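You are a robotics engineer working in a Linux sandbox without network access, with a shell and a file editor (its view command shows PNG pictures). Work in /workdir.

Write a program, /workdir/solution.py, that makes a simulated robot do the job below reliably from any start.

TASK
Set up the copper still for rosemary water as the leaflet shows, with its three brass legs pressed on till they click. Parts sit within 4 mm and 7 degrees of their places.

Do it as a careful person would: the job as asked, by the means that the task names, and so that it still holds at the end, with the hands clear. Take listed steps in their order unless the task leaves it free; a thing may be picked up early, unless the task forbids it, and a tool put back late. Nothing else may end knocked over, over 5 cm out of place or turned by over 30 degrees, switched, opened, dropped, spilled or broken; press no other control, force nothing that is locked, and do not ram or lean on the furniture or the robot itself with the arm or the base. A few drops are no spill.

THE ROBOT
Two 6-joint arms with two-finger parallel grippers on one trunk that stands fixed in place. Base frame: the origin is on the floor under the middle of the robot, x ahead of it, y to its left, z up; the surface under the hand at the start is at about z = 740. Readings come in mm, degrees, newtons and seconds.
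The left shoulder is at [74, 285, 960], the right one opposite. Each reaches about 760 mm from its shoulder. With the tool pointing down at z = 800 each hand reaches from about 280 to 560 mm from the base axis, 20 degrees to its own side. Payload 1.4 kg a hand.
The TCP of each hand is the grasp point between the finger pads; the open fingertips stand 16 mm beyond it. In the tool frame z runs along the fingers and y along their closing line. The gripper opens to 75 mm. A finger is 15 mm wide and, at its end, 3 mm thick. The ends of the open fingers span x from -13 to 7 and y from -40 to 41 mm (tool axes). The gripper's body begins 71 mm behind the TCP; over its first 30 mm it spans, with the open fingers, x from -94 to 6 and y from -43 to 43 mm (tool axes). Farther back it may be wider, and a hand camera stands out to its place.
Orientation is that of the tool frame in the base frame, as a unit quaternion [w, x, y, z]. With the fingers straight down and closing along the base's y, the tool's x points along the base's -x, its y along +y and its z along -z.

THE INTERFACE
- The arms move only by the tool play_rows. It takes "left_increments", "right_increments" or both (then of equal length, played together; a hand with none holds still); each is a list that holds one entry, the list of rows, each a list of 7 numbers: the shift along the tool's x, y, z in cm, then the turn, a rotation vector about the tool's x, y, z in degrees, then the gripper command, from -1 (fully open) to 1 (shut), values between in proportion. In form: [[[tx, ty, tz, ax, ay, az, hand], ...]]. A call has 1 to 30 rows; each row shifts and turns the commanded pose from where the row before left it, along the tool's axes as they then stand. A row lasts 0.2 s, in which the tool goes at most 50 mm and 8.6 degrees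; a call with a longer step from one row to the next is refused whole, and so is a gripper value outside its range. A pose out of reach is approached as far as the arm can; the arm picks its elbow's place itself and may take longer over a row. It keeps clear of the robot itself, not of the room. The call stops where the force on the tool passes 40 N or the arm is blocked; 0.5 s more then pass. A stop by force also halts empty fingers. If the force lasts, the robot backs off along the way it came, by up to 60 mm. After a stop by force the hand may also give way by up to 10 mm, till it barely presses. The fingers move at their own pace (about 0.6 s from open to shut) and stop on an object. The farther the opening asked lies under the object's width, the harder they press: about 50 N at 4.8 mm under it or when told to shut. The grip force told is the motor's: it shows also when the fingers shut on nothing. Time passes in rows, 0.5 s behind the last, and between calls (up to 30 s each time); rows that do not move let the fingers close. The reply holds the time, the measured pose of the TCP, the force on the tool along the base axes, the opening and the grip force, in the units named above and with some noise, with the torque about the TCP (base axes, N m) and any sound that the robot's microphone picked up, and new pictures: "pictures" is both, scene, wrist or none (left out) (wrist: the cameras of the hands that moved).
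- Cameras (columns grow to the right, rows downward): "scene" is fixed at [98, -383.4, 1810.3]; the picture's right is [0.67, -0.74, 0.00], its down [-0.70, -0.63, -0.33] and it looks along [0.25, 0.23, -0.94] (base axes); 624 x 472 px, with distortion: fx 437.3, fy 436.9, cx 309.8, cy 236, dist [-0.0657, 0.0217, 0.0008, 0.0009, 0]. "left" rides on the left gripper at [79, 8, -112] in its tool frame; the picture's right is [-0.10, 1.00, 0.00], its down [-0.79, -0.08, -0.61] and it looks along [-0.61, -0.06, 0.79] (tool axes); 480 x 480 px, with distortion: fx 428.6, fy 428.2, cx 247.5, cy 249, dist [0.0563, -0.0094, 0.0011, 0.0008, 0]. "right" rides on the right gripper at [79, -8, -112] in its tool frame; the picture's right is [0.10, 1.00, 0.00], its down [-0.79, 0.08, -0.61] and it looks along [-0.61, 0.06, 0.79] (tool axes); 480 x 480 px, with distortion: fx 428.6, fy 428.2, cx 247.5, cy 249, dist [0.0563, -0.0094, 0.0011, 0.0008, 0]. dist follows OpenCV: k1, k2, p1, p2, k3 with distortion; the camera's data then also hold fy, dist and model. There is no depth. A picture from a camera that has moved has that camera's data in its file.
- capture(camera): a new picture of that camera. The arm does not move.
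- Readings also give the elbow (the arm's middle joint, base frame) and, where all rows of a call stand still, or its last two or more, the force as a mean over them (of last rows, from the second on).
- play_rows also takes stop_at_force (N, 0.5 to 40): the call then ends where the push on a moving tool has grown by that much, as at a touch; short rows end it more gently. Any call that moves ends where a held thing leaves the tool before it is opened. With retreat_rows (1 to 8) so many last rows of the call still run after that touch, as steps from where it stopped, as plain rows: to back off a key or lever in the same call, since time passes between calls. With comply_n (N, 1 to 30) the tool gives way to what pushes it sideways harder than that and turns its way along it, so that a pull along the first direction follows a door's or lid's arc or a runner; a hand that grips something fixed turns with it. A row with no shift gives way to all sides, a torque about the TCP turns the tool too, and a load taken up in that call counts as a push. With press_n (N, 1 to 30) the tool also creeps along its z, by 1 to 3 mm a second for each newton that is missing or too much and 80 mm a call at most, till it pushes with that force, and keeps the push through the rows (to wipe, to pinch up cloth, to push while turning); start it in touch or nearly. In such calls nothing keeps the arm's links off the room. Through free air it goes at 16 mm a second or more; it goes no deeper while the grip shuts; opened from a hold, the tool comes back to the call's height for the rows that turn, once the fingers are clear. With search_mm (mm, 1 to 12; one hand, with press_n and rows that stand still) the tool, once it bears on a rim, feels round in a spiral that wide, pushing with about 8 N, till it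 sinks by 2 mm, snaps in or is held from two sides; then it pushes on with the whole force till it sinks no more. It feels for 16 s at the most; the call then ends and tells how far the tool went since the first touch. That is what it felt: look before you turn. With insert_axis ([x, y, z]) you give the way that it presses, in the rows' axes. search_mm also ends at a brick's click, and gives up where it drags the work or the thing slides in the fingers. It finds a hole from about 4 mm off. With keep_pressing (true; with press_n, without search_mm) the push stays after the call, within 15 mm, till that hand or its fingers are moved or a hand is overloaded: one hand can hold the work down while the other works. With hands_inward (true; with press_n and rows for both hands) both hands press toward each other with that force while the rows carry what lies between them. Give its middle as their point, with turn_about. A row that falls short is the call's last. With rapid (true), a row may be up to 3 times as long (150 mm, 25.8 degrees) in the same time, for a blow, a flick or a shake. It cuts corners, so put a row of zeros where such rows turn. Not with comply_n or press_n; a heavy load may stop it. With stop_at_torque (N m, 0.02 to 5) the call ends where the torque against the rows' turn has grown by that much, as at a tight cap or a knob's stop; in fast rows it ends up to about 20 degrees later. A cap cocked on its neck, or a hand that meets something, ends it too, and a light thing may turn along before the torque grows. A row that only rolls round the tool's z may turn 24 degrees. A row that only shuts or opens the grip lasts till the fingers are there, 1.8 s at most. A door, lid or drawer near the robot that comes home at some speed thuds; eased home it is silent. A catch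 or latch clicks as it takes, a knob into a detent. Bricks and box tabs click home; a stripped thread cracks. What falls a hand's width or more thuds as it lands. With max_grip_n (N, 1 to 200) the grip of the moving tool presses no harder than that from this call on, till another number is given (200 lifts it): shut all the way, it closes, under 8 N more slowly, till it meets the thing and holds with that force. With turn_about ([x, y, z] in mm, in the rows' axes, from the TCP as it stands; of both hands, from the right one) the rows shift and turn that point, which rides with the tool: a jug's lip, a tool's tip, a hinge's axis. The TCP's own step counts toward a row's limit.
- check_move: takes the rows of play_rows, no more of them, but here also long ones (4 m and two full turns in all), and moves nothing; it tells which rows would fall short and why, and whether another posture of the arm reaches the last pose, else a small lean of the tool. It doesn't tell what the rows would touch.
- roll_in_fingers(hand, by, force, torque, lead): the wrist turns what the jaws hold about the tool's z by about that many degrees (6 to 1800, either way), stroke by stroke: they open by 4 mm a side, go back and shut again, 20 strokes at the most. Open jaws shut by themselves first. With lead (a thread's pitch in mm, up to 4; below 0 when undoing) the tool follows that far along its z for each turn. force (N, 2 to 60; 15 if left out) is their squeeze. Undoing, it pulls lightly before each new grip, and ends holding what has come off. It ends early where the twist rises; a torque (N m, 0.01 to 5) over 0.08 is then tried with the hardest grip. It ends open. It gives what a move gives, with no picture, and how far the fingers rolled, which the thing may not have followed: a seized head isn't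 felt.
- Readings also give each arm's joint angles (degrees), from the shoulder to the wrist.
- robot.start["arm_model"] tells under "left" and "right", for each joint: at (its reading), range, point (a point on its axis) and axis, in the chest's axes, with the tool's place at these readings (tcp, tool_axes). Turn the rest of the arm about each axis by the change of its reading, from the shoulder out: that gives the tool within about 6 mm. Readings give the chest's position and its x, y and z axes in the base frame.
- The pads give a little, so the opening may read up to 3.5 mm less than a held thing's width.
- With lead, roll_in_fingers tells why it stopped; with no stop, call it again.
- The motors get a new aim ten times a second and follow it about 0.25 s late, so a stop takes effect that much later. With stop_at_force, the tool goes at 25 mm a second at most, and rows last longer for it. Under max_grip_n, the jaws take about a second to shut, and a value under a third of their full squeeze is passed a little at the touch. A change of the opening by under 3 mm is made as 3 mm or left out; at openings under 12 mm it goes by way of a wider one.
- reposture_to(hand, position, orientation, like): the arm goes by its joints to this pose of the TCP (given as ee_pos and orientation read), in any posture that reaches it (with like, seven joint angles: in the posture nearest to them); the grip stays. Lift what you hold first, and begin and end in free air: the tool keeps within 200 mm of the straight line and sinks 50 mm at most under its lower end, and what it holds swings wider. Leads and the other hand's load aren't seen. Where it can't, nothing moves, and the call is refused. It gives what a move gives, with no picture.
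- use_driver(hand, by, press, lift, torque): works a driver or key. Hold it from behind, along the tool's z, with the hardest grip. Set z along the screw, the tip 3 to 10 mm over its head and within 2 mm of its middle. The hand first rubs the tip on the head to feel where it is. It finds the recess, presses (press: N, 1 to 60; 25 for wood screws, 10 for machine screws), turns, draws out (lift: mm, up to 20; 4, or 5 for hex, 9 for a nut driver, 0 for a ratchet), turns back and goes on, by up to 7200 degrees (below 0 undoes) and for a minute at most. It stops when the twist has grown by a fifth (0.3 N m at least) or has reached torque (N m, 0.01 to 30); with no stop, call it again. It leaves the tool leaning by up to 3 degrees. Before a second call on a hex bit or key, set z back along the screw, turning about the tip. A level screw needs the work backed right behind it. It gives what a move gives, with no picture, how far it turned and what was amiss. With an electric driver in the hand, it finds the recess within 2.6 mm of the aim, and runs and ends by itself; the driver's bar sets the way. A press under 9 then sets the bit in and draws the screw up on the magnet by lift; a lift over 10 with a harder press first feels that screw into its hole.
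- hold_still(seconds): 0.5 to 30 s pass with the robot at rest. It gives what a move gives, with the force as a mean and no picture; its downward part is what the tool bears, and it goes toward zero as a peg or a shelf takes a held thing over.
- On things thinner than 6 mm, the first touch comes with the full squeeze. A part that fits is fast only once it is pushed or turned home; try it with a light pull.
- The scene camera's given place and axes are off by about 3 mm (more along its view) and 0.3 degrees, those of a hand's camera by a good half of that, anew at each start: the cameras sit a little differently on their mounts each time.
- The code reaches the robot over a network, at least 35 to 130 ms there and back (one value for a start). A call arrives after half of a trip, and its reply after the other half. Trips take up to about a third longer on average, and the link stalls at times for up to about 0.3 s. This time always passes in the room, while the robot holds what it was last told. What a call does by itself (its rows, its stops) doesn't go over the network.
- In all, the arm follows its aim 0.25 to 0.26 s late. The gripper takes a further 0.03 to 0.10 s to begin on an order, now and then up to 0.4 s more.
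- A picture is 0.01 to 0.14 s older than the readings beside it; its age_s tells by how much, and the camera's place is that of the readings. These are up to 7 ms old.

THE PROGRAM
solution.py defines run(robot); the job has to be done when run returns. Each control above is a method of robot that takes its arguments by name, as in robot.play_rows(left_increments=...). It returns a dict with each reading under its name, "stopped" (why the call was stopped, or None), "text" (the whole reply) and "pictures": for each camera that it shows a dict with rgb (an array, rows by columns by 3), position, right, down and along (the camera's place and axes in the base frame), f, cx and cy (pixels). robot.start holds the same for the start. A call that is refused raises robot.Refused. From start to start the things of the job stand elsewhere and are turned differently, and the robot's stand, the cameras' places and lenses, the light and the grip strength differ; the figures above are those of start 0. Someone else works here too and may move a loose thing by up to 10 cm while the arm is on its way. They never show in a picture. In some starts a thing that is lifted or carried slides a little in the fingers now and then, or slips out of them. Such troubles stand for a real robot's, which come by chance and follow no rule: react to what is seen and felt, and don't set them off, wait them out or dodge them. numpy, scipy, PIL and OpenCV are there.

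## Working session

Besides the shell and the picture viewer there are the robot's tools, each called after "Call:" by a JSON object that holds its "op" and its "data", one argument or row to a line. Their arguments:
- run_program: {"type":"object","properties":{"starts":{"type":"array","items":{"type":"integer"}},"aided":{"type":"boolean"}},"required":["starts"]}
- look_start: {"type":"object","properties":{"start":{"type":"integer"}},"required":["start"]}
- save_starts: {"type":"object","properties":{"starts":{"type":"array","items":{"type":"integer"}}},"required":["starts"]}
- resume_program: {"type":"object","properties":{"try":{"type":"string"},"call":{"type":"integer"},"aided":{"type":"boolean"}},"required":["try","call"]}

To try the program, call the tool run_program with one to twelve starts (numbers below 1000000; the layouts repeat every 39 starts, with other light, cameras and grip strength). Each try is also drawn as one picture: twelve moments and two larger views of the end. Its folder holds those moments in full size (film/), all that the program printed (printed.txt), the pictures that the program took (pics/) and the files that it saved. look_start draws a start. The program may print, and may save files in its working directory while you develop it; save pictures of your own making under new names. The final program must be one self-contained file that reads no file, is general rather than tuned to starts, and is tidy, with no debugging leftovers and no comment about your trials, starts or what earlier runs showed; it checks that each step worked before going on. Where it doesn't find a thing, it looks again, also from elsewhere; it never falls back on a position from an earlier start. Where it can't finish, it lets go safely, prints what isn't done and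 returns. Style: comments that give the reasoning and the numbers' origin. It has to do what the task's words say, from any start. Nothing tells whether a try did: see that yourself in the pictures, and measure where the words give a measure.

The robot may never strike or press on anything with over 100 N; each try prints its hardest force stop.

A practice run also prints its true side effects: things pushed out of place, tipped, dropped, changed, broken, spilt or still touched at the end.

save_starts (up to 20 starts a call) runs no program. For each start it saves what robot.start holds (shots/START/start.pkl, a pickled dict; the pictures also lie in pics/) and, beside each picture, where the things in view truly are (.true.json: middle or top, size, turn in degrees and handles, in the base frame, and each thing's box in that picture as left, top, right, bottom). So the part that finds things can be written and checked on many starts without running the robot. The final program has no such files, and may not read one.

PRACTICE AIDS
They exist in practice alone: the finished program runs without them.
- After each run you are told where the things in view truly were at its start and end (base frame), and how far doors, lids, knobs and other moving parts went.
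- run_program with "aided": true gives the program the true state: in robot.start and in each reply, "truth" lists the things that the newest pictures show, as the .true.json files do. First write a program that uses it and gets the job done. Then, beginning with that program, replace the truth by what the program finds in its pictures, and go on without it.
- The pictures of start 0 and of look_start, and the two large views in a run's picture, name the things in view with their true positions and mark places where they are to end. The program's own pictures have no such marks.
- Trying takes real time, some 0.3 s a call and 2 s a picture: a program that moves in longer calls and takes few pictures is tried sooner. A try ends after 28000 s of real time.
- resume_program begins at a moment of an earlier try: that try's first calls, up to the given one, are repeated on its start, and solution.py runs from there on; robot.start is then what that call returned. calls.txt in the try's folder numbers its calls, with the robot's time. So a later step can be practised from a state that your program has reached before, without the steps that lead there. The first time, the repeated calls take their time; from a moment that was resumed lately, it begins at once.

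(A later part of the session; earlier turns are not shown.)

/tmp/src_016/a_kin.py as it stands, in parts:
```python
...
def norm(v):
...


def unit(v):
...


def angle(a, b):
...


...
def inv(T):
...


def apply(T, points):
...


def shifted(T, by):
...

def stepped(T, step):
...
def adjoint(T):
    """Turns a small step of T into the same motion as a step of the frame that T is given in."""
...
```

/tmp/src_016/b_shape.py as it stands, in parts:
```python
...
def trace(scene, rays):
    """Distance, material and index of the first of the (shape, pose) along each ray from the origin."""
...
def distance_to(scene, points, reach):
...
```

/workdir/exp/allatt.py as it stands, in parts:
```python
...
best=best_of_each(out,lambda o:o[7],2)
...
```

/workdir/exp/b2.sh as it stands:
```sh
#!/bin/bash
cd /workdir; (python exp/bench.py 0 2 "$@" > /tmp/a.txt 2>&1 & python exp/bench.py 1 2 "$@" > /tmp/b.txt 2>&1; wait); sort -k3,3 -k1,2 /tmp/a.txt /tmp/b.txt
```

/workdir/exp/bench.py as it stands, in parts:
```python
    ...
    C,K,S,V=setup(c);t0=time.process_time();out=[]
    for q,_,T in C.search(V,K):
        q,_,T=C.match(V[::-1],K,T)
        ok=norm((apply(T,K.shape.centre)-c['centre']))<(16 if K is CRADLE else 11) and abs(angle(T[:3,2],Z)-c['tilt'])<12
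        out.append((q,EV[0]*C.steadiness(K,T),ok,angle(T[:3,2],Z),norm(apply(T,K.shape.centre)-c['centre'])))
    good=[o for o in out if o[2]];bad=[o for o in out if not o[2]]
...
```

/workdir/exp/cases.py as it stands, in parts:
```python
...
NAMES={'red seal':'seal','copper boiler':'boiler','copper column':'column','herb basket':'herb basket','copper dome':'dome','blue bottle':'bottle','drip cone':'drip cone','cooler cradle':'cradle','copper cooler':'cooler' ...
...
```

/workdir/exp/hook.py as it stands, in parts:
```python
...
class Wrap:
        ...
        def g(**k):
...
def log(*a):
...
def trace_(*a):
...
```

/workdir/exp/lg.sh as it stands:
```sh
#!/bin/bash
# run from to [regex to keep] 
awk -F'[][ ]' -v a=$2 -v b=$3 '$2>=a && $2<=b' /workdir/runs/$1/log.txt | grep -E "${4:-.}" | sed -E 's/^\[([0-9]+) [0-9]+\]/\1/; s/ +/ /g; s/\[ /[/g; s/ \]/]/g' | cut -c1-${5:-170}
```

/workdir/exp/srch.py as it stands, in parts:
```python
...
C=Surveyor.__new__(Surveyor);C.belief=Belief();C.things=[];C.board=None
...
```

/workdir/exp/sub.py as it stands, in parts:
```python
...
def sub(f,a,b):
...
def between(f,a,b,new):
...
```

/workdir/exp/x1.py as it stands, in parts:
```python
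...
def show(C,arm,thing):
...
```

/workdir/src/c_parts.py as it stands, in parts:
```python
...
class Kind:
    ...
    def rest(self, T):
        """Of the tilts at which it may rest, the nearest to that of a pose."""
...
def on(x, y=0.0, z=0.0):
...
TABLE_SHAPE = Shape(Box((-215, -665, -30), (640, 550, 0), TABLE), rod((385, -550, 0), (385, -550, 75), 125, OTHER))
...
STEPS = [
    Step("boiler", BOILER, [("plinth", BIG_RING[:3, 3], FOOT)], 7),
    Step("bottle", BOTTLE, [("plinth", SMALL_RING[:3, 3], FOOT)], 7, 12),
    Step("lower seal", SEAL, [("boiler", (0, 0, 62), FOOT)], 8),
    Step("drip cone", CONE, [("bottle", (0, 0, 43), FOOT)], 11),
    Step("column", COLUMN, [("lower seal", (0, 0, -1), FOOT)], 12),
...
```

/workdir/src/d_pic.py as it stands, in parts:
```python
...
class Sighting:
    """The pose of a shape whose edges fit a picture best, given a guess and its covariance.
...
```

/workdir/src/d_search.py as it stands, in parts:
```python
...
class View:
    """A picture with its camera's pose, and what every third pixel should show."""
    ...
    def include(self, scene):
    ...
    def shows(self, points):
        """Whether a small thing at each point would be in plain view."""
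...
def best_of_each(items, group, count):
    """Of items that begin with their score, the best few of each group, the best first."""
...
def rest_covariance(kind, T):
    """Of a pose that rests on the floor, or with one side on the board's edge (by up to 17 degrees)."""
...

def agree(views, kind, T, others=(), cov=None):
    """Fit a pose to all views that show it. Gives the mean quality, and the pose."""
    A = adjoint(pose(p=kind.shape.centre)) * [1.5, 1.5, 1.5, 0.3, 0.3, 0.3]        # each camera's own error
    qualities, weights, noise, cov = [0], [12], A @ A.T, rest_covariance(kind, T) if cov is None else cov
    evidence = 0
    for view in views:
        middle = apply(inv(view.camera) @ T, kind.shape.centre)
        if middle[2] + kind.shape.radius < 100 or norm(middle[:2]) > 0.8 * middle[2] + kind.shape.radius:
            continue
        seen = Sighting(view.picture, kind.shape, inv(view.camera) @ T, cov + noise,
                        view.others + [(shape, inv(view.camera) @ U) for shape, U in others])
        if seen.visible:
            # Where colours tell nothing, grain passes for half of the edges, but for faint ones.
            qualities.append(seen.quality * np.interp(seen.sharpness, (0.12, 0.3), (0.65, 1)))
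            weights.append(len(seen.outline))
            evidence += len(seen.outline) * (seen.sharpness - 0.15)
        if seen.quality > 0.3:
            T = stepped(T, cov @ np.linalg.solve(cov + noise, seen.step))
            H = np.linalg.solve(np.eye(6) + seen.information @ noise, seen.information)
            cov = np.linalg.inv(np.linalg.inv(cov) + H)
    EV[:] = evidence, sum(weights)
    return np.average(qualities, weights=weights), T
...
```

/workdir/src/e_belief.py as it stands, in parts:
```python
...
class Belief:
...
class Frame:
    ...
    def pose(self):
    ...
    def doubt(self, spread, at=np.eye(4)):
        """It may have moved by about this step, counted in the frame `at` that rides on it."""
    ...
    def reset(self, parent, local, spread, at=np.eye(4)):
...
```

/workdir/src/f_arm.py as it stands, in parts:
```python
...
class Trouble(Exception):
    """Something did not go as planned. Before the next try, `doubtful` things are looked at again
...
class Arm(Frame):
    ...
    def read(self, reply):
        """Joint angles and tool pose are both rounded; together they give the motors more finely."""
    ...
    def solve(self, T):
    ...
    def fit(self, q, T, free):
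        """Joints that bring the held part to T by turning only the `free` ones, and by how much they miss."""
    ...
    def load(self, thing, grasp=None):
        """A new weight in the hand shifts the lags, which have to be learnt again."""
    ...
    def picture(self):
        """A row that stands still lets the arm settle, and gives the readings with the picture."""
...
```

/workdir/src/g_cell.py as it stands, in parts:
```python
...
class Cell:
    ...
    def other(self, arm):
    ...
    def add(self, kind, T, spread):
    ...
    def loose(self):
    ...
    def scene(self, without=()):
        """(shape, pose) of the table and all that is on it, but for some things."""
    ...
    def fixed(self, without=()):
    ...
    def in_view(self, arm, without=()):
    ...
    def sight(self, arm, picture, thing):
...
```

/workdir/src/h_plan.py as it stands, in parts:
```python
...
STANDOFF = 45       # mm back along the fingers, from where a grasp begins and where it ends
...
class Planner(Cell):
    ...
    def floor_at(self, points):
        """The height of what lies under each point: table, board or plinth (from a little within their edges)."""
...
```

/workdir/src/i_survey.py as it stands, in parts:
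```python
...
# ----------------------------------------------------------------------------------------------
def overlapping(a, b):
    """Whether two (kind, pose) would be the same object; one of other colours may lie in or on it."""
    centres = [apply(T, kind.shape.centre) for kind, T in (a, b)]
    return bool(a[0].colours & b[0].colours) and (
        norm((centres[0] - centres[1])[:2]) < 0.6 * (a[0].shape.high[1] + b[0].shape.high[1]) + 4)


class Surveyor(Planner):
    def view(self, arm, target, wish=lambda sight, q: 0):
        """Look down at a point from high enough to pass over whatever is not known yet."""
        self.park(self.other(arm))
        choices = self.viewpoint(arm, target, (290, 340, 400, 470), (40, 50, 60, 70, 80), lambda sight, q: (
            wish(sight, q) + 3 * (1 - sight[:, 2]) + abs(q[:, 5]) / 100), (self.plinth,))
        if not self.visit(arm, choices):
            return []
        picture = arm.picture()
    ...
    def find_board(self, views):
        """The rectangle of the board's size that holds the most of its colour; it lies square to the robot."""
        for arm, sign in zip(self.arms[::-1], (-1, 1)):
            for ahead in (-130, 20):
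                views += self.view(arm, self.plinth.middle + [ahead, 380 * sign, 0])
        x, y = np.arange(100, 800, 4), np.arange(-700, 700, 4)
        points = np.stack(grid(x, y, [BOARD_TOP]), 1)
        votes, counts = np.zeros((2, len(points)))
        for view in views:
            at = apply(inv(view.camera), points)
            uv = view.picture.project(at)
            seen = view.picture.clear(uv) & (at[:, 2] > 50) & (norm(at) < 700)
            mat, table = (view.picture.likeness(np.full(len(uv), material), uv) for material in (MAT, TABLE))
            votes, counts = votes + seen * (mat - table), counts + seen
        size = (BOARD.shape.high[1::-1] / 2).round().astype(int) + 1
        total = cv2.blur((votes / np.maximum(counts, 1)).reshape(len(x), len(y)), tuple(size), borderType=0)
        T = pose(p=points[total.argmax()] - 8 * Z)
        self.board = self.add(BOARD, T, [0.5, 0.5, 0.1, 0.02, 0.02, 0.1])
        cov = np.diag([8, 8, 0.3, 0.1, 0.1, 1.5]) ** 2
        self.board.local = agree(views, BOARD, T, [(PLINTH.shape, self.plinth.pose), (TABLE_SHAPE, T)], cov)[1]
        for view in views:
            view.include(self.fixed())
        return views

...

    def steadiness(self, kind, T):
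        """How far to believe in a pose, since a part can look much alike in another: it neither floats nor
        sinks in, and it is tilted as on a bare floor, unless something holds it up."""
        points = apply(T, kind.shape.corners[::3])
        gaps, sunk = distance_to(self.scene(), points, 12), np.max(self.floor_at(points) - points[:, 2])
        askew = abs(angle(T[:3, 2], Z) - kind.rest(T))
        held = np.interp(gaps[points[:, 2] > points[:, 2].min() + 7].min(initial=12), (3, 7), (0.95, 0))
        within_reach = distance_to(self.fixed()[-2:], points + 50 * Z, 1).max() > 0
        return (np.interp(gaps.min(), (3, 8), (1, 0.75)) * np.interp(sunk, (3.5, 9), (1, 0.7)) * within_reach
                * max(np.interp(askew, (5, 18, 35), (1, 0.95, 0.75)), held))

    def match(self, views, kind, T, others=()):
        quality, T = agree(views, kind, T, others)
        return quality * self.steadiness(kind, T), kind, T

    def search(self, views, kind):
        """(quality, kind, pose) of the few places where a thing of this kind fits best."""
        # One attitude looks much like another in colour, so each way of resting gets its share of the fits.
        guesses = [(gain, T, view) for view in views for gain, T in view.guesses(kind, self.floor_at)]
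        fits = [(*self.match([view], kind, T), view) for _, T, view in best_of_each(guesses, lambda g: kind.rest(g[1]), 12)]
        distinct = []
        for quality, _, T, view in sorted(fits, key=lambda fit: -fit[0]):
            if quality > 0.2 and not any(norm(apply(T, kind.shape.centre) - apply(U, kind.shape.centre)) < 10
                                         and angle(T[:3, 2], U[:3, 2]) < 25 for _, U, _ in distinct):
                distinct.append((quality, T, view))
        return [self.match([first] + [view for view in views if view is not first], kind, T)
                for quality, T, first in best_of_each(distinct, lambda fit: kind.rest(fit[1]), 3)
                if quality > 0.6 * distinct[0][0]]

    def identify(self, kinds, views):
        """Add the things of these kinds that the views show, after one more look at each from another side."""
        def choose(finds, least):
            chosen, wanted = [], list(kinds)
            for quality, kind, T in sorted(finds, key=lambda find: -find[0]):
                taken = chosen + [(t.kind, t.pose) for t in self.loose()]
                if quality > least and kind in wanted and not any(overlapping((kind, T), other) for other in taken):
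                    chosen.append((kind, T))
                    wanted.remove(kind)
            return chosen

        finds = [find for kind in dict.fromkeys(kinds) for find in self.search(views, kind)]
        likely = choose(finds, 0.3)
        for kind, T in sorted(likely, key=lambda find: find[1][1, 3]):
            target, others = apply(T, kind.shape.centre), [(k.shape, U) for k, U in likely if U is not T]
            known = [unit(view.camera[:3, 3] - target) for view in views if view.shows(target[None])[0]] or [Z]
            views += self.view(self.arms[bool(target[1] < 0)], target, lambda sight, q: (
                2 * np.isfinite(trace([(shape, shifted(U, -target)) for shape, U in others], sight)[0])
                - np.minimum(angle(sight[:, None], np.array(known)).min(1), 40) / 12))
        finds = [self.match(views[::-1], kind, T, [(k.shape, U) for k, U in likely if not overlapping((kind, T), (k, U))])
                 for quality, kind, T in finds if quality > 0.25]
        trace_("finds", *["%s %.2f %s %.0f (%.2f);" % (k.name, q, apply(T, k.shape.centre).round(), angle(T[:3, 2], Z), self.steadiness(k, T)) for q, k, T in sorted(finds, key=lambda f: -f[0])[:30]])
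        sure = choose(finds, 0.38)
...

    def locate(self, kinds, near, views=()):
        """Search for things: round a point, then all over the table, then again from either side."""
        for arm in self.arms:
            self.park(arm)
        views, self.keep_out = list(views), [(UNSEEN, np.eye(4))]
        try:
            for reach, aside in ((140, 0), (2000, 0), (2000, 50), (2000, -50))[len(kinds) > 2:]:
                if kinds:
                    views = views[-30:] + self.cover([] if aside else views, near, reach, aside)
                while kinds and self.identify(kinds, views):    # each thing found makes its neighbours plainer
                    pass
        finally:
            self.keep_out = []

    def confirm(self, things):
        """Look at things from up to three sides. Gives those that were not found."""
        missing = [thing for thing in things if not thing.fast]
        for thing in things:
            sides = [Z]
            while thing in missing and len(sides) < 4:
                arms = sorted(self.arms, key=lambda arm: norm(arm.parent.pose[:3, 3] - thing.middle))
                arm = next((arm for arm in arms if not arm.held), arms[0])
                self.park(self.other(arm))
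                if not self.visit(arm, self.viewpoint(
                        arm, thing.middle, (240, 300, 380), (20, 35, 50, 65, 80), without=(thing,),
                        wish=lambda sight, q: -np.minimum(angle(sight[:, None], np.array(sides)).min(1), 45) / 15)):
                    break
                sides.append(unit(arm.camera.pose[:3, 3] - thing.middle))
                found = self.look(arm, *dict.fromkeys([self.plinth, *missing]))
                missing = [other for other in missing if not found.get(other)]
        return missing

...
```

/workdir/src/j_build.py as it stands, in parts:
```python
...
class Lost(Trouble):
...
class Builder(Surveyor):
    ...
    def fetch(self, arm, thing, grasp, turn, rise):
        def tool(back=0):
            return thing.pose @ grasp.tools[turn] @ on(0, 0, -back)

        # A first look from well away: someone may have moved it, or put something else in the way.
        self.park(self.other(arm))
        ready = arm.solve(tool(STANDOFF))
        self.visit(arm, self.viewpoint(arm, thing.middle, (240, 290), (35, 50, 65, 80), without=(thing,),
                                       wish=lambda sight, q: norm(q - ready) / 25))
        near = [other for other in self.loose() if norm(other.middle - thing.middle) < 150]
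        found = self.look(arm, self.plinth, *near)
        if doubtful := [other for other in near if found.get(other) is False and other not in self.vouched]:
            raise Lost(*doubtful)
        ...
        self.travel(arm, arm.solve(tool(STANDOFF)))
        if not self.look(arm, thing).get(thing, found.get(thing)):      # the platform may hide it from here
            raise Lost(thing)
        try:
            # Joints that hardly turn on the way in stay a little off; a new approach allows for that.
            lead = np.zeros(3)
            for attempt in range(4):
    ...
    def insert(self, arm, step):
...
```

```bash
cd /workdir; cp -r src old/src_028; cat exp/sub.py exp/dev.py exp/surv.py exp/srch.py; head -20 src/a_kin.py; ls runs | tail -45 | tr '\n' ' '
```

```text
def _path(f): return '/workdir/'+f if '/' in f else '/workdir/src/%s.py'%f
def sub(f,a,b):
    f=_path(f);s=open(f).read();assert s.count(a)==1,(f,a,s.count(a));open(f,'w').write(s.replace(a,b))
def between(f,a,b,new):
    f=_path(f);s=open(f).read();assert s.count(a)==1,(f,a,s.count(a));i=s.index(a);j=s.index(b,i) if b else len(s);open(f,'w').write(s[:i]+new+s[j:])
import pickle,sys,json,glob,time,os
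for f in sorted(glob.glob('/workdir/src/*.py')): exec(compile(open(f).read(),f,'exec'))
np.set_printoptions(precision=2,suppress=True,linewidth=200)
exec(open('/workdir/exp/devlib.py').read())
exec(open('/workdir/exp/snap.py').read())
exec(open('/workdir/exp/dev.py').read())
"surv.py RUN.. : search all kinds in the survey's pictures; true finds (quality, steadiness) and the best false one"
KINDS={k.name:k for k in list(globals().values()) if isinstance(k,Kind)}
for run in sys.argv[1:]:
    L=load(run);S=[s for s in L['snaps'] if s['tag']=='survey'];after=L['snaps'][len(S)]['things']
    S=S[-34:];C=Surveyor.__new__(Surveyor);C.belief=Belief();C.things=[];C.board=None
    for k,T in after:
        if k in('board','plinth'): setattr(C,k,C.add(KINDS[k],T,np.zeros(6)))
    V=[View(picture(s),s['cam'],C.fixed()) for s in S];out=[]
    for K in dict.fromkeys(s.kind for s in STEPS):
        F=sorted(C.search(V,K),key=lambda a:-a[0]);own=[T for k,T in after if k==K.name]
        ok=[any(norm(apply(T,K.shape.centre)-apply(U,K.shape.centre))<7 and angle(T[:3,2],U[:3,2])<15 for U in own) for _,_,T in F]
        good=[(q,C.steadiness(K,T)) for (q,_,T),o in zip(F,ok) if o][:len(own)];bad=[q for (q,_,T),o in zip(F,ok) if not o]
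        out.append('%s %s/%02.0f'%(K.name[:4],','.join('%.0f'%(100*q)+('(%.2f)'%s if s<0.97 else '') for q,s in good),100*max(bad,default=0)))
    print(run,' '.join(out),flush=True)
exec(open('/workdir/exp/dev.py').read())
"srch.py RUN FROM TO kind [n]: search in the pictures of these calls, among the things known at the last of them"
L=load(sys.argv[1]);K=KINDS[sys.argv[4]]
S=[s for s in L['snaps'] if int(sys.argv[2])<=s['n']<=int(sys.argv[3])]
known=S[-1]['things']
C=Surveyor.__new__(Surveyor);C.belief=Belief();C.things=[];C.board=None
for k,T in known:
    if k!=K.name or k in('leg','seal'):
        t=C.add(KINDS[k],T,np.zeros(6))
        if k in('board','plinth'): setattr(C,k,t)
V=[View(picture(s),s['cam'],C.fixed()) for s in S]
G=sorted(((g,s['n'],v,T) for s,v in zip(S,V) for g,T in v.guesses(K,C.floor_at)),key=lambda a:-a[0])
print(len(V),len(G),[s['n'] for s in S])
for g,n,v,T in G[:int(sys.argv[5]) if len(sys.argv)>5 else 12]:
    q,_,U=C.match([v],K,T);print(n,'%.2f'%g,apply(T,K.shape.centre).round(),'%.0f'%angle(T[:3,2],Z),'-> %.2f'%q,apply(U,K.shape.centre).round(),'%.0f'%angle(U[:3,2],Z))
F=sorted(C.search(V,K),key=lambda a:-a[0]);print([(round(float(q),2),apply(T,K.shape.centre).round().tolist(),round(angle(T[:3,2],Z)),round(float(C.steadiness(K,T)),2)) for q,_,T in F[:6]])
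import contextlib
import functools
import itertools

import cv2
import numpy as np
from scipy.linalg import block_diag
from scipy.sparse.csgraph import dijkstra
from scipy.spatial import ConvexHull, cKDTree
from scipy.spatial.transform import Rotation

# ----------------------------------------------------------------------------------------------
# Poses are 4x4 matrices (mm) and angles are degrees. A "step" is a shift and a rotation vector
# in a pose's own axes, as in the robot's rows.
# ----------------------------------------------------------------------------------------------
X, Y, Z = np.eye(3)
RAD = np.pi / 180
DOWN = np.diag([-1.0, 1, -1])       # the tool with its fingers down, closing along the base's y


020_start14 020_start23 020_start3 020_start30 020_start35 020_start7 021_start30 022_start30 023_start30 024_start39 024_start40 024_start44 024_start48 024_start49 024_start51 024_start64 024_start66 024_start71 024_start72 024_start75 024_start76 025_start103 025_start105 025_start110 025_start111 025_start114 025_start116 026_start122 026_start123 026_start148 026_start150 026_start151 026_start154 027_start80 027_start82 027_start86 027_start89 027_start91 027_start94 028_start41 028_start47 028_start52 028_start54 028_start55 028_start89 
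```

```bash
cd /workdir; cat > /tmp/e.py <<'EOF'
exec(open('/workdir/exp/sub.py').read())
sub('a_kin','import contextlib\n','import collections\nimport contextlib\n')
between('d_search','def agree(views',None,'''# Quality, the share of its edges that show, tells best what a thing is. Evidence counts the sharp
# ones among them, and tells best how it lies: a wrong attitude can fit well, but only a part of it.
Find = collections.namedtuple("Find", "quality evidence kind pose")


def agree(views, kind, T, others=(), cov=None):
    """Fit a pose to all views that show it."""
    A = adjoint(pose(p=kind.shape.centre)) * [1.5, 1.5, 1.5, 0.3, 0.3, 0.3]        # each camera's own error
    noise, cov = A @ A.T, rest_covariance(kind, T) if cov is None else cov
    qualities, weights, evidence = [0], [12], 0
    for view in views:
        middle = apply(inv(view.camera) @ T, kind.shape.centre)
        if middle[2] + kind.shape.radius < 100 or norm(middle[:2]) > 0.8 * middle[2] + kind.shape.radius:
            continue
        seen = Sighting(view.picture, kind.shape, inv(view.camera) @ T, cov + noise,
                        view.others + [(shape, inv(view.camera) @ U) for shape, U in others])
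        if seen.visible:
            # Where colours tell nothing, grain passes for half of the edges, but for faint ones.
            qualities.append(seen.quality * np.interp(seen.sharpness, (0.12, 0.3), (0.65, 1)))
            weights.append(len(seen.outline))
            evidence += len(seen.outline) * (seen.sharpness - 0.15)
        if seen.quality > 0.3:
            T = stepped(T, cov @ np.linalg.solve(cov + noise, seen.step))
            H = np.linalg.solve(np.eye(6) + seen.information @ noise, seen.information)
            cov = np.linalg.inv(np.linalg.inv(cov) + H)
    return Find(np.average(qualities, weights=weights), evidence, kind, T)


def overlapping(a, b):
    """Whether two finds or things would be the same object; one of other colours may lie in or on it."""
    apart = apply(a.pose, a.kind.shape.centre) - apply(b.pose, b.kind.shape.centre)
    return bool(a.kind.colours & b.kind.colours) and norm(apart[:2]) < 0.6 * (a.kind.shape.high[1] + b.kind.shape.high[1]) + 4


def alike(a, b):
    """Whether two finds or things of one kind lie the same way."""
    apart = apply(a.pose, a.kind.shape.centre) - apply(b.pose, b.kind.shape.centre)
    return norm(apart) < 10 and angle(a.pose[:3, 2], b.pose[:3, 2]) < 25


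def rivals(find, finds):
    """Those of the finds that have the same thing lie otherwise."""
    return [other for other in finds if other.kind is find.kind and overlapping(find, other) and not alike(find, other)]
''')
between('i_survey','def overlapping(a, b):','class Surveyor','')
sub('i_survey','(TABLE_SHAPE, T)], cov)[1]','(TABLE_SHAPE, T)], cov).pose')
between('i_survey','    def match(self','    def locate(','''    def match(self, views, kind, T, others=()):
        quality, evidence, _, T = agree(views, kind, T, others)
        return Find(*np.array([quality, evidence]) * self.steadiness(kind, T), kind, T)

    def search(self, views, kind):
        """The few places where a thing of this kind fits best."""
        # One attitude looks much like another in colour, so each way of resting gets its share of the fits.
        guesses = [(gain, T, view) for view in views for gain, T in view.guesses(kind, self.floor_at)]
        fits = [(self.match([view], kind, T), view) for _, T, view in best_of_each(guesses, lambda g: kind.rest(g[1]), 12)]
        distinct = []
        for find, view in sorted(fits, key=lambda fit: -fit[0].quality):
            if find.quality > 0.2 and not any(alike(find, other) for _, other, _ in distinct):
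                distinct.append((find.quality, find, view))
        return [self.match([first] + [view for view in views if view is not first], kind, find.pose)
                for quality, find, first in best_of_each(distinct, lambda fit: kind.rest(fit[1].pose), 3)
                if quality > 0.6 * distinct[0][0]]

    def choose(self, kinds, finds, least):
        """The best finds that do not contradict each other, one for each of the kinds at most."""
        chosen, finds = [], [find for find in finds if find.quality > least]
        for find in sorted(finds, key=lambda find: -find.quality):
            if (sum(other.kind is find.kind for other in chosen) < kinds.count(find.kind)
                    and all(other.evidence < find.evidence for other in rivals(find, finds))
                    and not any(overlapping(find, other) for other in chosen + self.loose())):
                chosen.append(find)
        return chosen

    def view_again(self, find, views, others):
        """From a new side, where none of the others is in the way."""
        target = apply(find.pose, find.kind.shape.centre)
        known = [unit(view.camera[:3, 3] - target) for view in views if view.shows(target[None])[0]] or [Z]
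        around = [(other.kind.shape, shifted(other.pose, -target)) for other in others if other is not find]
        return self.view(self.arms[bool(target[1] < 0)], target, lambda sight, q: (
            2 * np.isfinite(trace(around, sight)[0]) - np.minimum(angle(sight[:, None], np.array(known)).min(1), 40) / 12))

    def identify(self, kinds, views):
        """Add the things of these kinds that the views show. Each gets one more look, an unsure one up to three."""
        finds, fresh, unsure = [], views, []
        for look in range(3):
            finds += [find for kind in dict.fromkeys([find.kind for find in unsure] or kinds) for find in self.search(fresh, kind)]
            likely, fresh = self.choose(kinds, finds, 0.3), []
            for find in sorted(unsure or likely, key=lambda find: find.pose[1, 3]):
                fresh += self.view_again(find, views + fresh, likely)
            views += fresh
            finds = [self.match(views[::-1], find.kind, find.pose, [
                (other.kind.shape, other.pose) for other in likely if not overlapping(find, other)])
                for find in finds if find.quality > 0.25]
            trace_("finds", *["%s %.2f/%.0f %s %.0f;" % (k.name, q, e, apply(T, k.shape.centre).round(), angle(T[:3, 2], Z)) for q, e, k, T in sorted(finds, key=lambda f: -f[0])[:30]])
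            unsure = [find for find in self.choose(kinds, finds, 0.3) if find.quality < 0.48
                      or any(other.evidence > 0.7 * find.evidence for other in rivals(find, finds))]
            if not unsure:
                break
        sure = self.choose(kinds, finds, 0.38)
        for _, _, kind, T in sure:
            self.add(kind, T, np.zeros(6)).doubt([2, 2, 1.5, 3, 3, kind.folds], pose(p=kind.shape.centre))
            kinds.remove(kind)
            for view in views:
                view.include([(kind.shape, T)])
        return bool(sure)

''')
sub('exp/bench.py','''    for q,_,T in C.search(V,K):
        q,_,T=C.match(V[::-1],K,T)''','''    for q,_,_,T in C.search(V,K):
        q,ev,_,T=C.match(V[::-1],K,T)''')
sub('exp/bench.py','EV[0]*C.steadiness(K,T)','ev')
sub('exp/srch.py','q,_,U=','q,_,_,U=')
sub('exp/srch.py','for q,_,T in F[:6]','for q,_,_,T in F[:6]')
EOF
python /tmp/e.py
cat > exp/surv.py <<'EOF'
exec(open('/workdir/exp/dev.py').read())
"surv.py RUN.. : search all kinds in the survey's pictures; what would be chosen; quality/evidence of each and its best rival"
KINDS={k.name:k for k in list(globals().values()) if isinstance(k,Kind)}
for run in sys.argv[1:]:
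    L=load(run);S=[s for s in L['snaps'] if s['tag']=='survey'];after=L['snaps'][len(S)]['things']
    S=S[-34:];C=Surveyor.__new__(Surveyor);C.belief=Belief();C.things=[];C.board=None;C.placed={}
    for k,T in after:
        if k in('board','plinth'): setattr(C,k,C.add(KINDS[k],T,np.zeros(6)))
    V=[View(picture(s),s['cam'],C.fixed()) for s in S];out=[];kinds=[s.kind for s in STEPS]
    F=[f for K in dict.fromkeys(kinds) for f in C.search(V,K)];likely=C.choose(kinds,F,0.3)
    F=[C.match(V[::-1],f.kind,f.pose,[(o.kind.shape,o.pose) for o in likely if not overlapping(f,o)]) for f in F if f.quality>0.25]
    ch=C.choose(kinds,F,0.38)
    for f in ch:
        ok=any(k==f.kind.name and alike(f,Find(0,0,f.kind,U)) for k,U in after);r=max([o.evidence for o in rivals(f,F)],default=0)/f.evidence
        if not ok or f.quality<0.55 or r>0.5: out.append('%s%s %.2f r%.2f;'%('' if ok else 'WRONG ',f.kind.name[:4],f.quality,r))
    print(run,len(ch),' '.join(out),flush=True)
EOF
time (python exp/surv.py 024_start39 024_start44 024_start51 025_start103 025_start110 026_start122 026_start148 027_start80 028_start41 > /tmp/a.txt 2>&1 & python exp/surv.py 025_start105 025_start114 026_start123 026_start150 026_start154 027_start86 028_start52 028_start55 028_start89 > /tmp/b.txt 2>&1; wait); cat /tmp/a.txt /tmp/b.txt
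```

```text
Still running in the background as job /tmp/bash_jobs.1000/482ddbb81c43 (pid 7271).
```

```bash
cat /tmp/bash_jobs.1000/482ddbb81c43/stdout /tmp/bash_jobs.1000/482ddbb81c43/stderr
```

```text
024_start39 16 cool 0.75 r0.69; WRONG crad 0.72 r0.00; colu 0.50 r0.00; herb 0.45 r0.00;
Traceback (most recent call last):
  File "/workdir/exp/surv.py", line 5, in <module>
    L=load(run);S=[s for s in L['snaps'] if s['tag']=='survey'];after=L['snaps'][len(S)]['things']
  File "<string>", line 3, in load
FileNotFoundError: [Errno 2] No such file or directory: '/workdir/runs/024_start44/log.pkl'
025_start105 16 drip 0.76 r0.52; WRONG crad 0.71 r1.00; cool 0.67 r0.51; coil 0.50 r0.00;
025_start114 16 WRONG crad 0.70 r1.00;
026_start123 15 drip 0.81 r0.52; cool 0.74 r0.52;
026_start150 15 drip 0.80 r0.51; herb 0.54 r0.00;
026_start154 15 cool 0.71 r0.68; WRONG crad 0.69 r0.99; herb 0.53 r0.00;
027_start86 15 ther 0.71 r0.51; cool 0.70 r0.57; WRONG crad 0.60 r0.99; herb 0.52 r0.00; coil 0.51 r0.00;
028_start52 16 WRONG crad 0.70 r1.00;
028_start55 16 cool 0.77 r0.78; herb 0.52 r0.00;
028_start89 16 

real	14m27.269s
user	16m20.637s
sys	0m2.240s
```

```bash
cd /workdir; cat > /tmp/e.py <<'EOF'
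exec(open('/workdir/exp/sub.py').read())
sub('d_search','''    apart = apply(a.pose, a.kind.shape.centre) - apply(b.pose, b.kind.shape.centre)
    return norm(apart) < 10 and''','''    return norm((a.pose - b.pose)[:3] @ [0, 0, a.kind.shape.centre[2], 1]) < 10 and''')
sub('exp/surv.py',"    print(run,len(ch)","""    for k,U in after:
        g=Find(0,0,KINDS[k],U)
        if KINDS[k].grips and not any(f.kind is g.kind and alike(f,g) for f in ch): out.append('MISSING %s %s %s'%(k,U[:3,3].round(),[(f.kind.name,round(f.quality,2),round(f.evidence),round(angle(f.pose[:3,2],Z))) for f in F if overlapping(f,g)]))
    print(run,len(ch)""")
EOF
python /tmp/e.py
time (python exp/surv.py 026_start123 026_start150 > /tmp/a.txt 2>&1 & python exp/surv.py 026_start154 027_start86 > /tmp/b.txt 2>&1; wait); cat /tmp/a.txt /tmp/b.txt
```

```text
026_start123 15 drip 0.81 r0.52; cool 0.74 r0.52; MISSING leg [ 383. -370.  747.] []
026_start150 15 drip 0.80 r0.51; herb 0.54 r0.00; MISSING leg [ 331. -327.  747.] []
026_start154 15 cool 0.71 r0.68; herb 0.53 r0.00; MISSING leg [ 484. -272.  747.] []
027_start86 15 ther 0.71 r0.51; cool 0.70 r0.57; herb 0.52 r0.00; coil 0.51 r0.00; MISSING leg [ 433. -270.  748.] []
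real	3m8.276s
user	6m3.877s
sys	0m1.476s
```

```bash
cd /workdir; cat > /tmp/e.py <<'EOF'
exec(open('/workdir/exp/sub.py').read())
between('i_survey','    def steadiness(self','    def search(','''    def steadiness(self, find):
        """How far to believe in a pose, since a part can look much alike in another: it neither floats nor
        sinks in, and it is tilted as on a bare floor, unless something holds it up."""
        points = apply(find.pose, find.kind.shape.corners[::3])
        gaps = distance_to(self.scene([thing for thing in self.loose() if overlapping(find, thing)]), points, 12)
        sunk = np.max(self.floor_at(points) - points[:, 2])
        askew = abs(angle(find.pose[:3, 2], Z) - find.kind.rest(find.pose))
        held = np.interp(gaps[points[:, 2] > points[:, 2].min() + 7].min(initial=12), (3, 7), (0.95, 0))
        within_reach = distance_to(self.fixed()[-2:], points + 50 * Z, 1).max() > 0
        return (np.interp(gaps.min(), (3, 8), (1, 0.75)) * np.interp(sunk, (3.5, 9), (1, 0.7)) * within_reach
                * max(np.interp(askew, (5, 18, 35), (1, 0.95, 0.75)), held))

    def match(self, views, kind, T, others=()):
        find = agree(views, kind, T, others)
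        return Find(*np.multiply(find[:2], self.steadiness(find)), kind, find.pose)

''')
sub('exp/bench.py','C.board=None','C.board=None;C.placed={}')
sub('exp/srch.py','C.board=None','C.board=None;C.placed={}')
sub('exp/srch.py',',round(float(C.steadiness(K,T)),2)','')
EOF
python /tmp/e.py; cat exp/devlib.py exp/snap.py | head -40; grep -a " plan " runs/028_start55/log.txt | tail -3; python - <<'EOF'
import pickle
L=pickle.load(open('/workdir/runs/028_start55/log.pkl','rb'))
s=L['snaps'][-30];print(s.keys());print(s['truth'][0] if s['truth'] else None)
EOF
```

```text
import pickle,time,sys
np.set_printoptions(precision=2,suppress=True,linewidth=200)
def reading(r,h): return pose(Rotation.from_quat(r[h+'_orientation'],scalar_first=True).as_matrix(),r[h+'_ee_pos'])
def draw(pic,sights,scale=2,gain=1.0):
    im=cv2.resize((255*np.clip(pic.rgb*gain*np.where(pic.free,1,0.6)[...,None]/255,0,1)**0.8).astype(np.uint8)[:,:,::-1],None,fx=scale,fy=scale,interpolation=cv2.INTER_CUBIC)
    for F in sights:
        if F is None or not len(F.outline): continue
        uv=pic.project(apply(F.pose,F.outline.local))
        for u,w in zip(uv,getattr(F,'found',np.zeros(len(uv))) if F.quality else np.zeros(len(uv))):
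            cv2.circle(im,tuple(int(v) for v in ((u+0.5)*scale-0.5)*16),int(16*0.7),(0,255,0) if w>0.3 else (255,0,255),-1,cv2.LINE_AA,4)
    return np.ascontiguousarray(im[::-1,::-1])
def montage(ims,cols,path='/workdir/v/o.png'):
    ims=list(ims)
    while len(ims)%cols: ims.append(ims[0]*0)
    cv2.imwrite(path,np.vstack([np.hstack(ims[i:i+cols]) for i in range(0,len(ims),cols)]))
NAMES={'still plinth':'plinth','copper boiler':'boiler','red seal':'seal','copper column':'column','herb basket':'herb basket','copper dome':'dome','blue bottle':'bottle','drip cone':'drip cone','cooler cradle':'cradle','copper cooler':'cooler','copper coil':'coil','arched pipe':'pipe','dial thermometer':'thermometer','brass leg':'leg','still kit board':'board'}
KINDS={k.name:k for k in list(globals().values()) if isinstance(k,Kind)}
class Replay:
    """a robot that gives back logged replies"""
    class Refused(Exception): pass
    def __init__(s,start): s.start=start;s.next=start
    def reposture_to(s,**k): return s.next
    def capture(s,**k): return s.next
def load(run):
    run=run if run.startswith('/') else '/workdir/runs/'+run
    L=pickle.load(open(run+'/log.pkl','rb'))
    fs=sorted([f[:-4] for f in glob.glob(run+'/pics/*.png') if 'scene' not in f and '/000_' not in f],key=lambda f:int(f.split('/')[-1].split('_')[0]))
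    fs=fs[len(fs)-len(L['snaps']):] if len(fs)>len(L['snaps']) else fs
    for s,f in zip(L['snaps'],fs):
        assert f.endswith(s['side']),(f,s['side'])
        s['file']=f;s['run']=run
    return L
def picture(s):
    f=s['file'];d=json.load(open(f+'.json'));d['rgb']=cv2.imread(f+'.png')[:,:,::-1]
    return Picture(d,s['mount'],round(s['width']))
def raw(s): return cv2.imread(s['file']+'.png')
def overlay(s,scale=1,dots=True,crop=None,size=480,gamma=0.75,label=True):
    im=raw(s);im=(255*(im/255)**gamma).astype(np.uint8)
    x0,y0,w=crop if crop else (0,0,480);k=size/w
    M=np.array([[k,0,(0.5-x0)*k-0.5],[0,k,(0.5-y0)*k-0.5]]);im=cv2.warpAffine(im,M,(size,size),flags=cv2.INTER_CUBIC)
[1620 3213] plan thermometer 4.87 right 40 30 23 False [ 414.81 -415.8   761.28]
[1658 3297] plan thermometer 6.17 right 60 30 13 False [ 408.9  -389.41  753.24]
[1662 3307] plan thermometer 5.89 right 40 30 10 False [ 398.44 -392.63  755.04]
dict_keys(['n', 'side', 'width', 'mount', 'cam', 'tool', 'things', 'arms', 'sights', 'tag', 'truth'])
{'name': 'still plinth', 'centre': [497.0, -88.0, 764.0], 'size': [270.0, 130.0, 32.0], 'yaw': -90.0, 'tilt': 0, 'foot_top_z': [748.0, 780.0]}
```

```bash
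cd /workdir; cat > exp/recon.py <<'EOF'
exec(open('/workdir/exp/dev.py').read())
"recon.py kinds RUN.. : at each fetch, own fit against the best rival in the first look and the standoff look"
import re
KINDS={k.name:k for k in list(globals().values()) if isinstance(k,Kind)}
for run in sys.argv[2:]:
    L=load(run);S=L['snaps'];out=[]
    for m in re.finditer(r'\[(\d+) \d+\] plan ([a-z ]+?)(?: \d)? [\d.]+ (left|right) \S+ \S+ \S+ \S+ \[(.*)\]',open('/workdir/runs/%s/log.txt'%run).read()):
        n,name,side,mid=int(m[1]),m[2].replace('lower ','').replace('upper ',''),m[3],np.array(m[4].split(),float)
        K=KINDS[name]
        if not K.lies or name[:4] not in sys.argv[1] and sys.argv[1]!='all': continue
        two=[s for s in S if s['n']>n][:2]
        if len(two)<2 or any(s['side']!=side for s in two) or norm(two[1]['tool'][:3,3]-mid)>100: continue
        C=Surveyor.__new__(Surveyor);C.belief=Belief();C.things=[];C.board=None;C.placed={}
        for k,T in two[1]['things']:
            t=C.add(KINDS[k],T,np.zeros(6))
            if k in('board','plinth'): setattr(C,k,t)
        thing=min((t for t in C.things if t.kind is K),key=lambda t:norm(t.middle-mid))
        V=[View(picture(s),s['cam'],C.fixed((thing,))) for s in two[::-1]]
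        own=C.match(V,K,thing.pose);R=rivals(own,C.search(V,K));r=max(R,key=lambda f:f.evidence,default=None)
        T=[t for s in two for t in s['truth'] or [] if NAMES.get(t['name'])==name and norm(np.array(t['centre'])-thing.middle)<40]
        t=min(T,key=lambda t:norm(np.array(t['centre'])-thing.middle)) if T else None
        ok=lambda f: t is not None and norm(apply(f.pose,K.shape.centre)-t['centre'])<11 and abs(angle(f.pose[:3,2],Z)-t['tilt'])<12
        f=lambda f:'%s%.2f/%.0f t%.0f'%('+' if ok(f) else '-',f.quality,f.evidence,angle(f.pose[:3,2],Z))
        if not ok(own) or r and r.evidence>0.6*own.evidence or own.quality<0.5: out.append('%d %s %s%s;'%(n,name[:4],f(own),' vs '+f(r) if r else ''))
        else: out.append('.')
    print(run,' '.join(out),flush=True)
EOF
time (python exp/recon.py ther,drip,coil,leg 028_start41 028_start47 028_start52 027_start86 027_start91 026_start122 026_start123 026_start148 > /tmp/a.txt 2>&1 & python exp/recon.py ther,drip,coil,leg 028_start55 028_start89 028_start54 027_start94 027_start80 026_start150 026_start151 026_start154 > /tmp/b.txt 2>&1; wait); cat /tmp/a.txt /tmp/b.txt
```

```text
028_start41 . . . 721 leg -0.71/126 t1; . . . . . 1195 ther +0.46/53 t91 vs -0.33/18 t54;
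028_start47 329 drip +0.41/65 t0 vs -0.31/24 t101; . . 779 leg -0.80/211 t0; . . . 1136 ther -0.25/12 t40 vs -0.42/57 t89; 1151 ther -0.18/-8 t37 vs +0.60/93 t90; 1167 ther -0.29/29 t54 vs +0.39/47 t92; 1206 ther +0.51/58 t91 vs -0.36/41 t92; 1250 ther +0.53/65 t91 vs -0.37/43 t92;
028_start52 . . . 762 leg -0.76/184 t1; . .
027_start86 . . . . . . . 1184 ther -0.38/23 t0 vs +0.58/83 t179; 1206 ther -0.37/22 t1 vs +0.57/74 t180; 1222 ther -0.34/18 t1 vs +0.57/75 t179; 1238 ther -0.36/23 t1 vs +0.59/74 t179; 1254 ther -0.37/25 t2 vs +0.56/70 t179; 1270 ther -0.38/22 t1 vs +0.58/72 t179; 1286 ther -0.37/21 t1 vs +0.59/82 t180; 1305 ther -0.39/25 t1 vs +0.62/95 t180;
027_start91 . . . . .
026_start122 . 694 leg -0.71/166 t0; . . . .
026_start123 . . 658 leg -0.76/174 t0; . . .
026_start148 . . . 683 leg -0.75/188 t0; . .
028_start55 . . . . . . 1662 ther -0.43/33 t1 vs +0.61/90 t180;
028_start89 . . 750 leg -0.78/204 t0; . . . . . 1231 ther -0.22/19 t111 vs -0.39/23 t53; 1274 ther +0.27/10 t49 vs +0.60/83 t57; .
028_start54 . . . 714 leg -0.77/156 t0; 763 leg +0.74/99 t90 vs +0.65/77 t89; . .
027_start94 . . . 759 leg -0.73/154 t0; . 1094 ther +0.37/38 t1; 1139 ther -0.45/36 t0 vs +0.59/85 t180; 1159 ther -0.38/24 t1 vs +0.60/81 t179; 1175 ther -0.37/25 t1 vs +0.59/71 t179; 1194 ther -0.37/24 t1 vs +0.57/79 t179; 1213 ther -0.36/21 t1 vs +0.58/77 t179; 1229 ther -0.37/22 t1 vs +0.58/80 t179; 1248 ther -0.35/21 t1 vs +0.58/82 t179;
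027_start80 .
026_start150 . . . . . 1066 ther +0.70/77 t3 vs -0.51/57 t24;
026_start151 . 737 leg -0.73/167 t0; . . . .
026_start154 . . 629 leg -0.78/179 t0; . 885 coil +0.69/142 t1 vs -0.67/129 t3; .
real	1m22.526s
user	2m35.648s
sys	0m2.445s
```

```bash
cd /workdir; cat > /tmp/e.py <<'EOF'
exec(open('/workdir/exp/sub.py').read())
sub('i_survey','''    def confirm(self, things):''','''    def reconsider(self, thing, views):
        """Views from close by tell best how a thing lies. Gives whether that is otherwise than was thought."""
        own = self.match(views, thing.kind, thing.pose)
        if thing.kind.lies and (own.quality < 0.55 or thing.kind.rest(own.pose)):
            for other in sorted(rivals(own, self.search(views, thing.kind)), key=lambda find: -find.evidence):
                if other.evidence > 1.15 * own.evidence + 5 and other.quality > max(own.quality, 0.38):
                    self.note(thing, other.pose)
                    return True
        return False

    def confirm(self, things):''')
sub('i_survey','''            self.add(kind, T, np.zeros(6)).doubt([2, 2, 1.5, 3, 3, kind.folds], pose(p=kind.shape.centre))
''','''            self.note(self.add(kind, T, np.zeros(6)), T)
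''')
sub('i_survey','''    def identify(self''','''    @staticmethod
    def note(thing, T):
        """A find is good to about 2 mm and 3 degrees."""
        thing.reset(None, T, [2, 2, 1.5, 3, 3, thing.kind.folds], pose(p=thing.shape.centre))

    def identify(self''')
sub('j_build','''            return thing.pose @ grasp.tools[turn] @ on(0, 0, -back)

''','''            return thing.pose @ grasp.tools[turn] @ on(0, 0, -back)

        def look(*things):
            picture = arm.picture()
            found.update(self.look(arm, *things, picture=picture))
            views.insert(0, View(picture, arm.camera.pose, self.in_view(arm, (thing,))))

''')
sub('j_build','''        ready = arm.solve(tool(STANDOFF))
''','''        found, views, ready = {}, [], arm.solve(tool(STANDOFF))
''')
sub('j_build','''        found = self.look(arm, self.plinth, *near)
''','''        look(self.plinth, *near)
''')
sub('j_build','''        if not self.look(arm, thing).get(thing, found.get(thing)):      # the platform may hide it from here
            raise Lost(thing)
''','''        look(thing)
        if self.reconsider(thing, views):
            raise Trouble(f"the {thing.kind.name} lies otherwise than it seemed")
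        if not found.get(thing):
            raise Lost(thing)
''')
EOF
python /tmp/e.py; exp/lg.sh 028_start47 1130 1275 'reach|plan|TROUB|see . ther' 130 | head -70
```

```text
1130 plan thermometer 5.15 right 40 30 15 False [371.57 -202.68 761.47]
1136 see r thermometer q 0.41 e 0.46 n 136 chi 2 [0.7 -0.8 -0. 3.4 -1.2 -0.]
1136 see r thermometer q 0.42 e 0.48 n 143 chi 2 [-0.6 -3.4 -1.1 7.2 -1.8 -0.]
1136 TROUBLE the thermometer lies otherwise than it seemed
1136 plan thermometer 5.4 right 60 30 16 False [371.65 -201.32 760.48]
1139 see r thermometer q 0.36 e 0.41 n 119 chi 0 [0. -0.4 -0.1 -0.4 -0.1 0.]
1139 see r thermometer q 0.42 e 0.49 n 147 chi 6 [0.9 -10.3 2.3 -11.6 -6. -0.]
1143 see r thermometer q 0.25 e 0.28 n 151 chi 1 [0.2 -0.2 -0.3 -0.1 0. 0.]
1143 see r thermometer q 0.36 e 0.43 n 161 chi 8 [1.3 -10.4 3.4 -15.8 -3.3 0.]
1146 see r thermometer q 0.22 e 0.23 n 131 chi 1 [0.5 -0.1 -0.2 -0.1 -0.1 0.1]
1146 see r thermometer q 0.34 e 0.36 n 130 chi 2 [3.6 -1.5 1.7 -6.6 -2.6 0.]
1148 TROUBLE the thermometer is not where it was
1151 see r thermometer q 0.34 e 0.39 n 166 chi 0 [0.2 0.2 0.1 0.1 -0.3 -0.]
1151 see r thermometer q 0.36 e 0.40 n 123 chi 10 [2. -4.1 -10.6 -10.3 -6.1 0.]
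1151 plan thermometer 5.69 left 50 30 13 False [371.61 -201.22 760.41]
1157 see l thermometer q 0.29 e 0.32 n 140 chi 4 [0.2 1.1 0. -0.2 0.2 -0.]
1157 see l thermometer q 0.34 e 0.39 n 140 chi 2 [0.6 -3.2 2.4 5.5 -3.9 0.]
1161 see l thermometer q 0.24 e 0.26 n 162 chi 5 [0.5 -1.3 -1. 0.1 0.2 0.1]
1161 see l thermometer q 0.32 e 0.36 n 154 chi 4 [0. -5.8 4.2 6.7 0.7 0.]
1161 TROUBLE the thermometer is not where it was
1167 see r thermometer q 0.36 e 0.40 n 168 chi 0 [0.1 -0.1 -0.1 0.1 -0.3 0.]
1167 see r thermometer q 0.39 e 0.43 n 176 chi 2 [-3.3 0.3 -3.7 7.2 2.6 -0.]
1167 plan thermometer 6.07 right 80 30 16 False [371.63 -201.17 760.31]
1170 see r thermometer q 0.34 e 0.38 n 164 chi 0 [-0. -0.1 -0. -0.1 -0. -0.]
1170 see r thermometer q 0.38 e 0.43 n 161 chi 2 [1.1 -4.6 0.6 -5.6 -6. -0.]
1174 see r thermometer q 0.28 e 0.32 n 186 chi 3 [0.6 -0.4 -0.5 0.1 0.1 0.1]
1174 see r thermometer q 0.39 e 0.44 n 199 chi 7 [1.3 -3.9 2.7 10. -10.6 0.]
1177 see r thermometer q 0.37 e 0.40 n 184 chi 5 [0.8 -0.6 -0.6 0.2 -0. 0.2]
1177 see r thermometer q 0.51 e 0.52 n 190 chi 6 [-0.2 -4.5 2.9 8.8 -8.4 -0.]
1177 reach [5.76 7.25 -6.]
1180 see r thermometer q 0.32 e 0.32 n 189 chi 2 [-0.4 -0.1 0.9 0.1 0.1 -0.]
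1180 see r thermometer q 0.39 e 0.40 n 164 chi 4 [7.4 -1.3 4.2 3.6 -0.1 0.]
1180 reach [-3.79 -3.3 0.97]
1183 see r thermometer q 0.33 e 0.34 n 190 chi 1 [0.1 -0.8 0.5 0.2 0. 0.]
1183 see r thermometer q 0.42 e 0.44 n 181 chi 4 [0.6 -2.2 2.7 8.6 -8.8 0.]
1183 reach [3.63 1.27 -2.89]
1186 see r thermometer q 0.28 e 0.30 n 190 chi 3 [0.8 0.8 -1.4 0.9 -0.4 0.]
1186 see r thermometer q 0.31 e 0.34 n 146 chi 5 [-5.5 -5.7 2. 7. -0.1 -0.]
1186 reach [-0.1 -1.34 -1.84]
1189 TROUBLE the fingers shut to 0 mm on the thermometer
1206 plan thermometer 9.94 right 60 30 18 False [380.33 -197.52 760.37]
1209 see r thermometer q 0.49 e 0.59 n 170 chi 1 [-1.2 -0.3 0.7 -1.4 0.9 -0.]
1213 see r thermometer q 0.59 e 0.73 n 151 chi 1 [0.4 0.7 -0.4 0.1 -0. 0.1]
1216 see r thermometer q 0.51 e 0.66 n 132 chi 1 [-0.1 0.1 -0.2 0.1 0.1 0.]
1216 reach [-3.08 -0.32 -1.03]
1219 see r thermometer q 0.52 e 0.67 n 132 chi 0 [-0. 0.2 -0. 0.1 0. -0.]
1219 reach [-3.21 1.1 -2.37]
1222 see r thermometer q 0.54 e 0.69 n 131 chi 1 [0.4 0.4 -0.3 0.1 -0. 0.1]
1222 reach [5.08 0.33 1.]
1225 see r thermometer q 0.55 e 0.69 n 131 chi 1 [0.2 0.2 -0.2 0.1 -0. 0.]
1225 reach [3.99 0.05 1.32]
1227 TROUBLE the fingers do not get round the thermometer
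1250 plan thermometer 10.12 right 60 30 18 False [379.73 -197.34 761.08]
1253 see r thermometer q 0.50 e 0.61 n 170 chi 0 [-0.6 -0.4 0.5 -0.8 1.1 -0.]
1257 see r thermometer q 0.58 e 0.75 n 151 chi 1 [0.5 0.1 -0.1 0.1 -0.4 0.]
1260 see r thermometer q 0.52 e 0.67 n 132 chi 0 [-0.1 0.2 -0.2 0.1 -0. -0.]
1260 reach [-2.73 0.17 -0.97]
1263 see r thermometer q 0.52 e 0.66 n 132 chi 1 [0. 0.3 -0.3 0.2 0. 0.]
1263 reach [1.35 -0.04 -0.57]
1266 see r thermometer q 0.55 e 0.70 n 132 chi 0 [0.1 0.2 -0.3 0.3 -0.3 -0.]
1271 see r thermometer q 0.76 e 0.77 n 99 chi 1 [0. -0.8 -0.1 0.6 0. -0.]
1275 see l thermometer q 0.83 e 0.86 n 78 chi 7 [0.3 1.6 -0.6 -1.2 -1.3 -0.]
```

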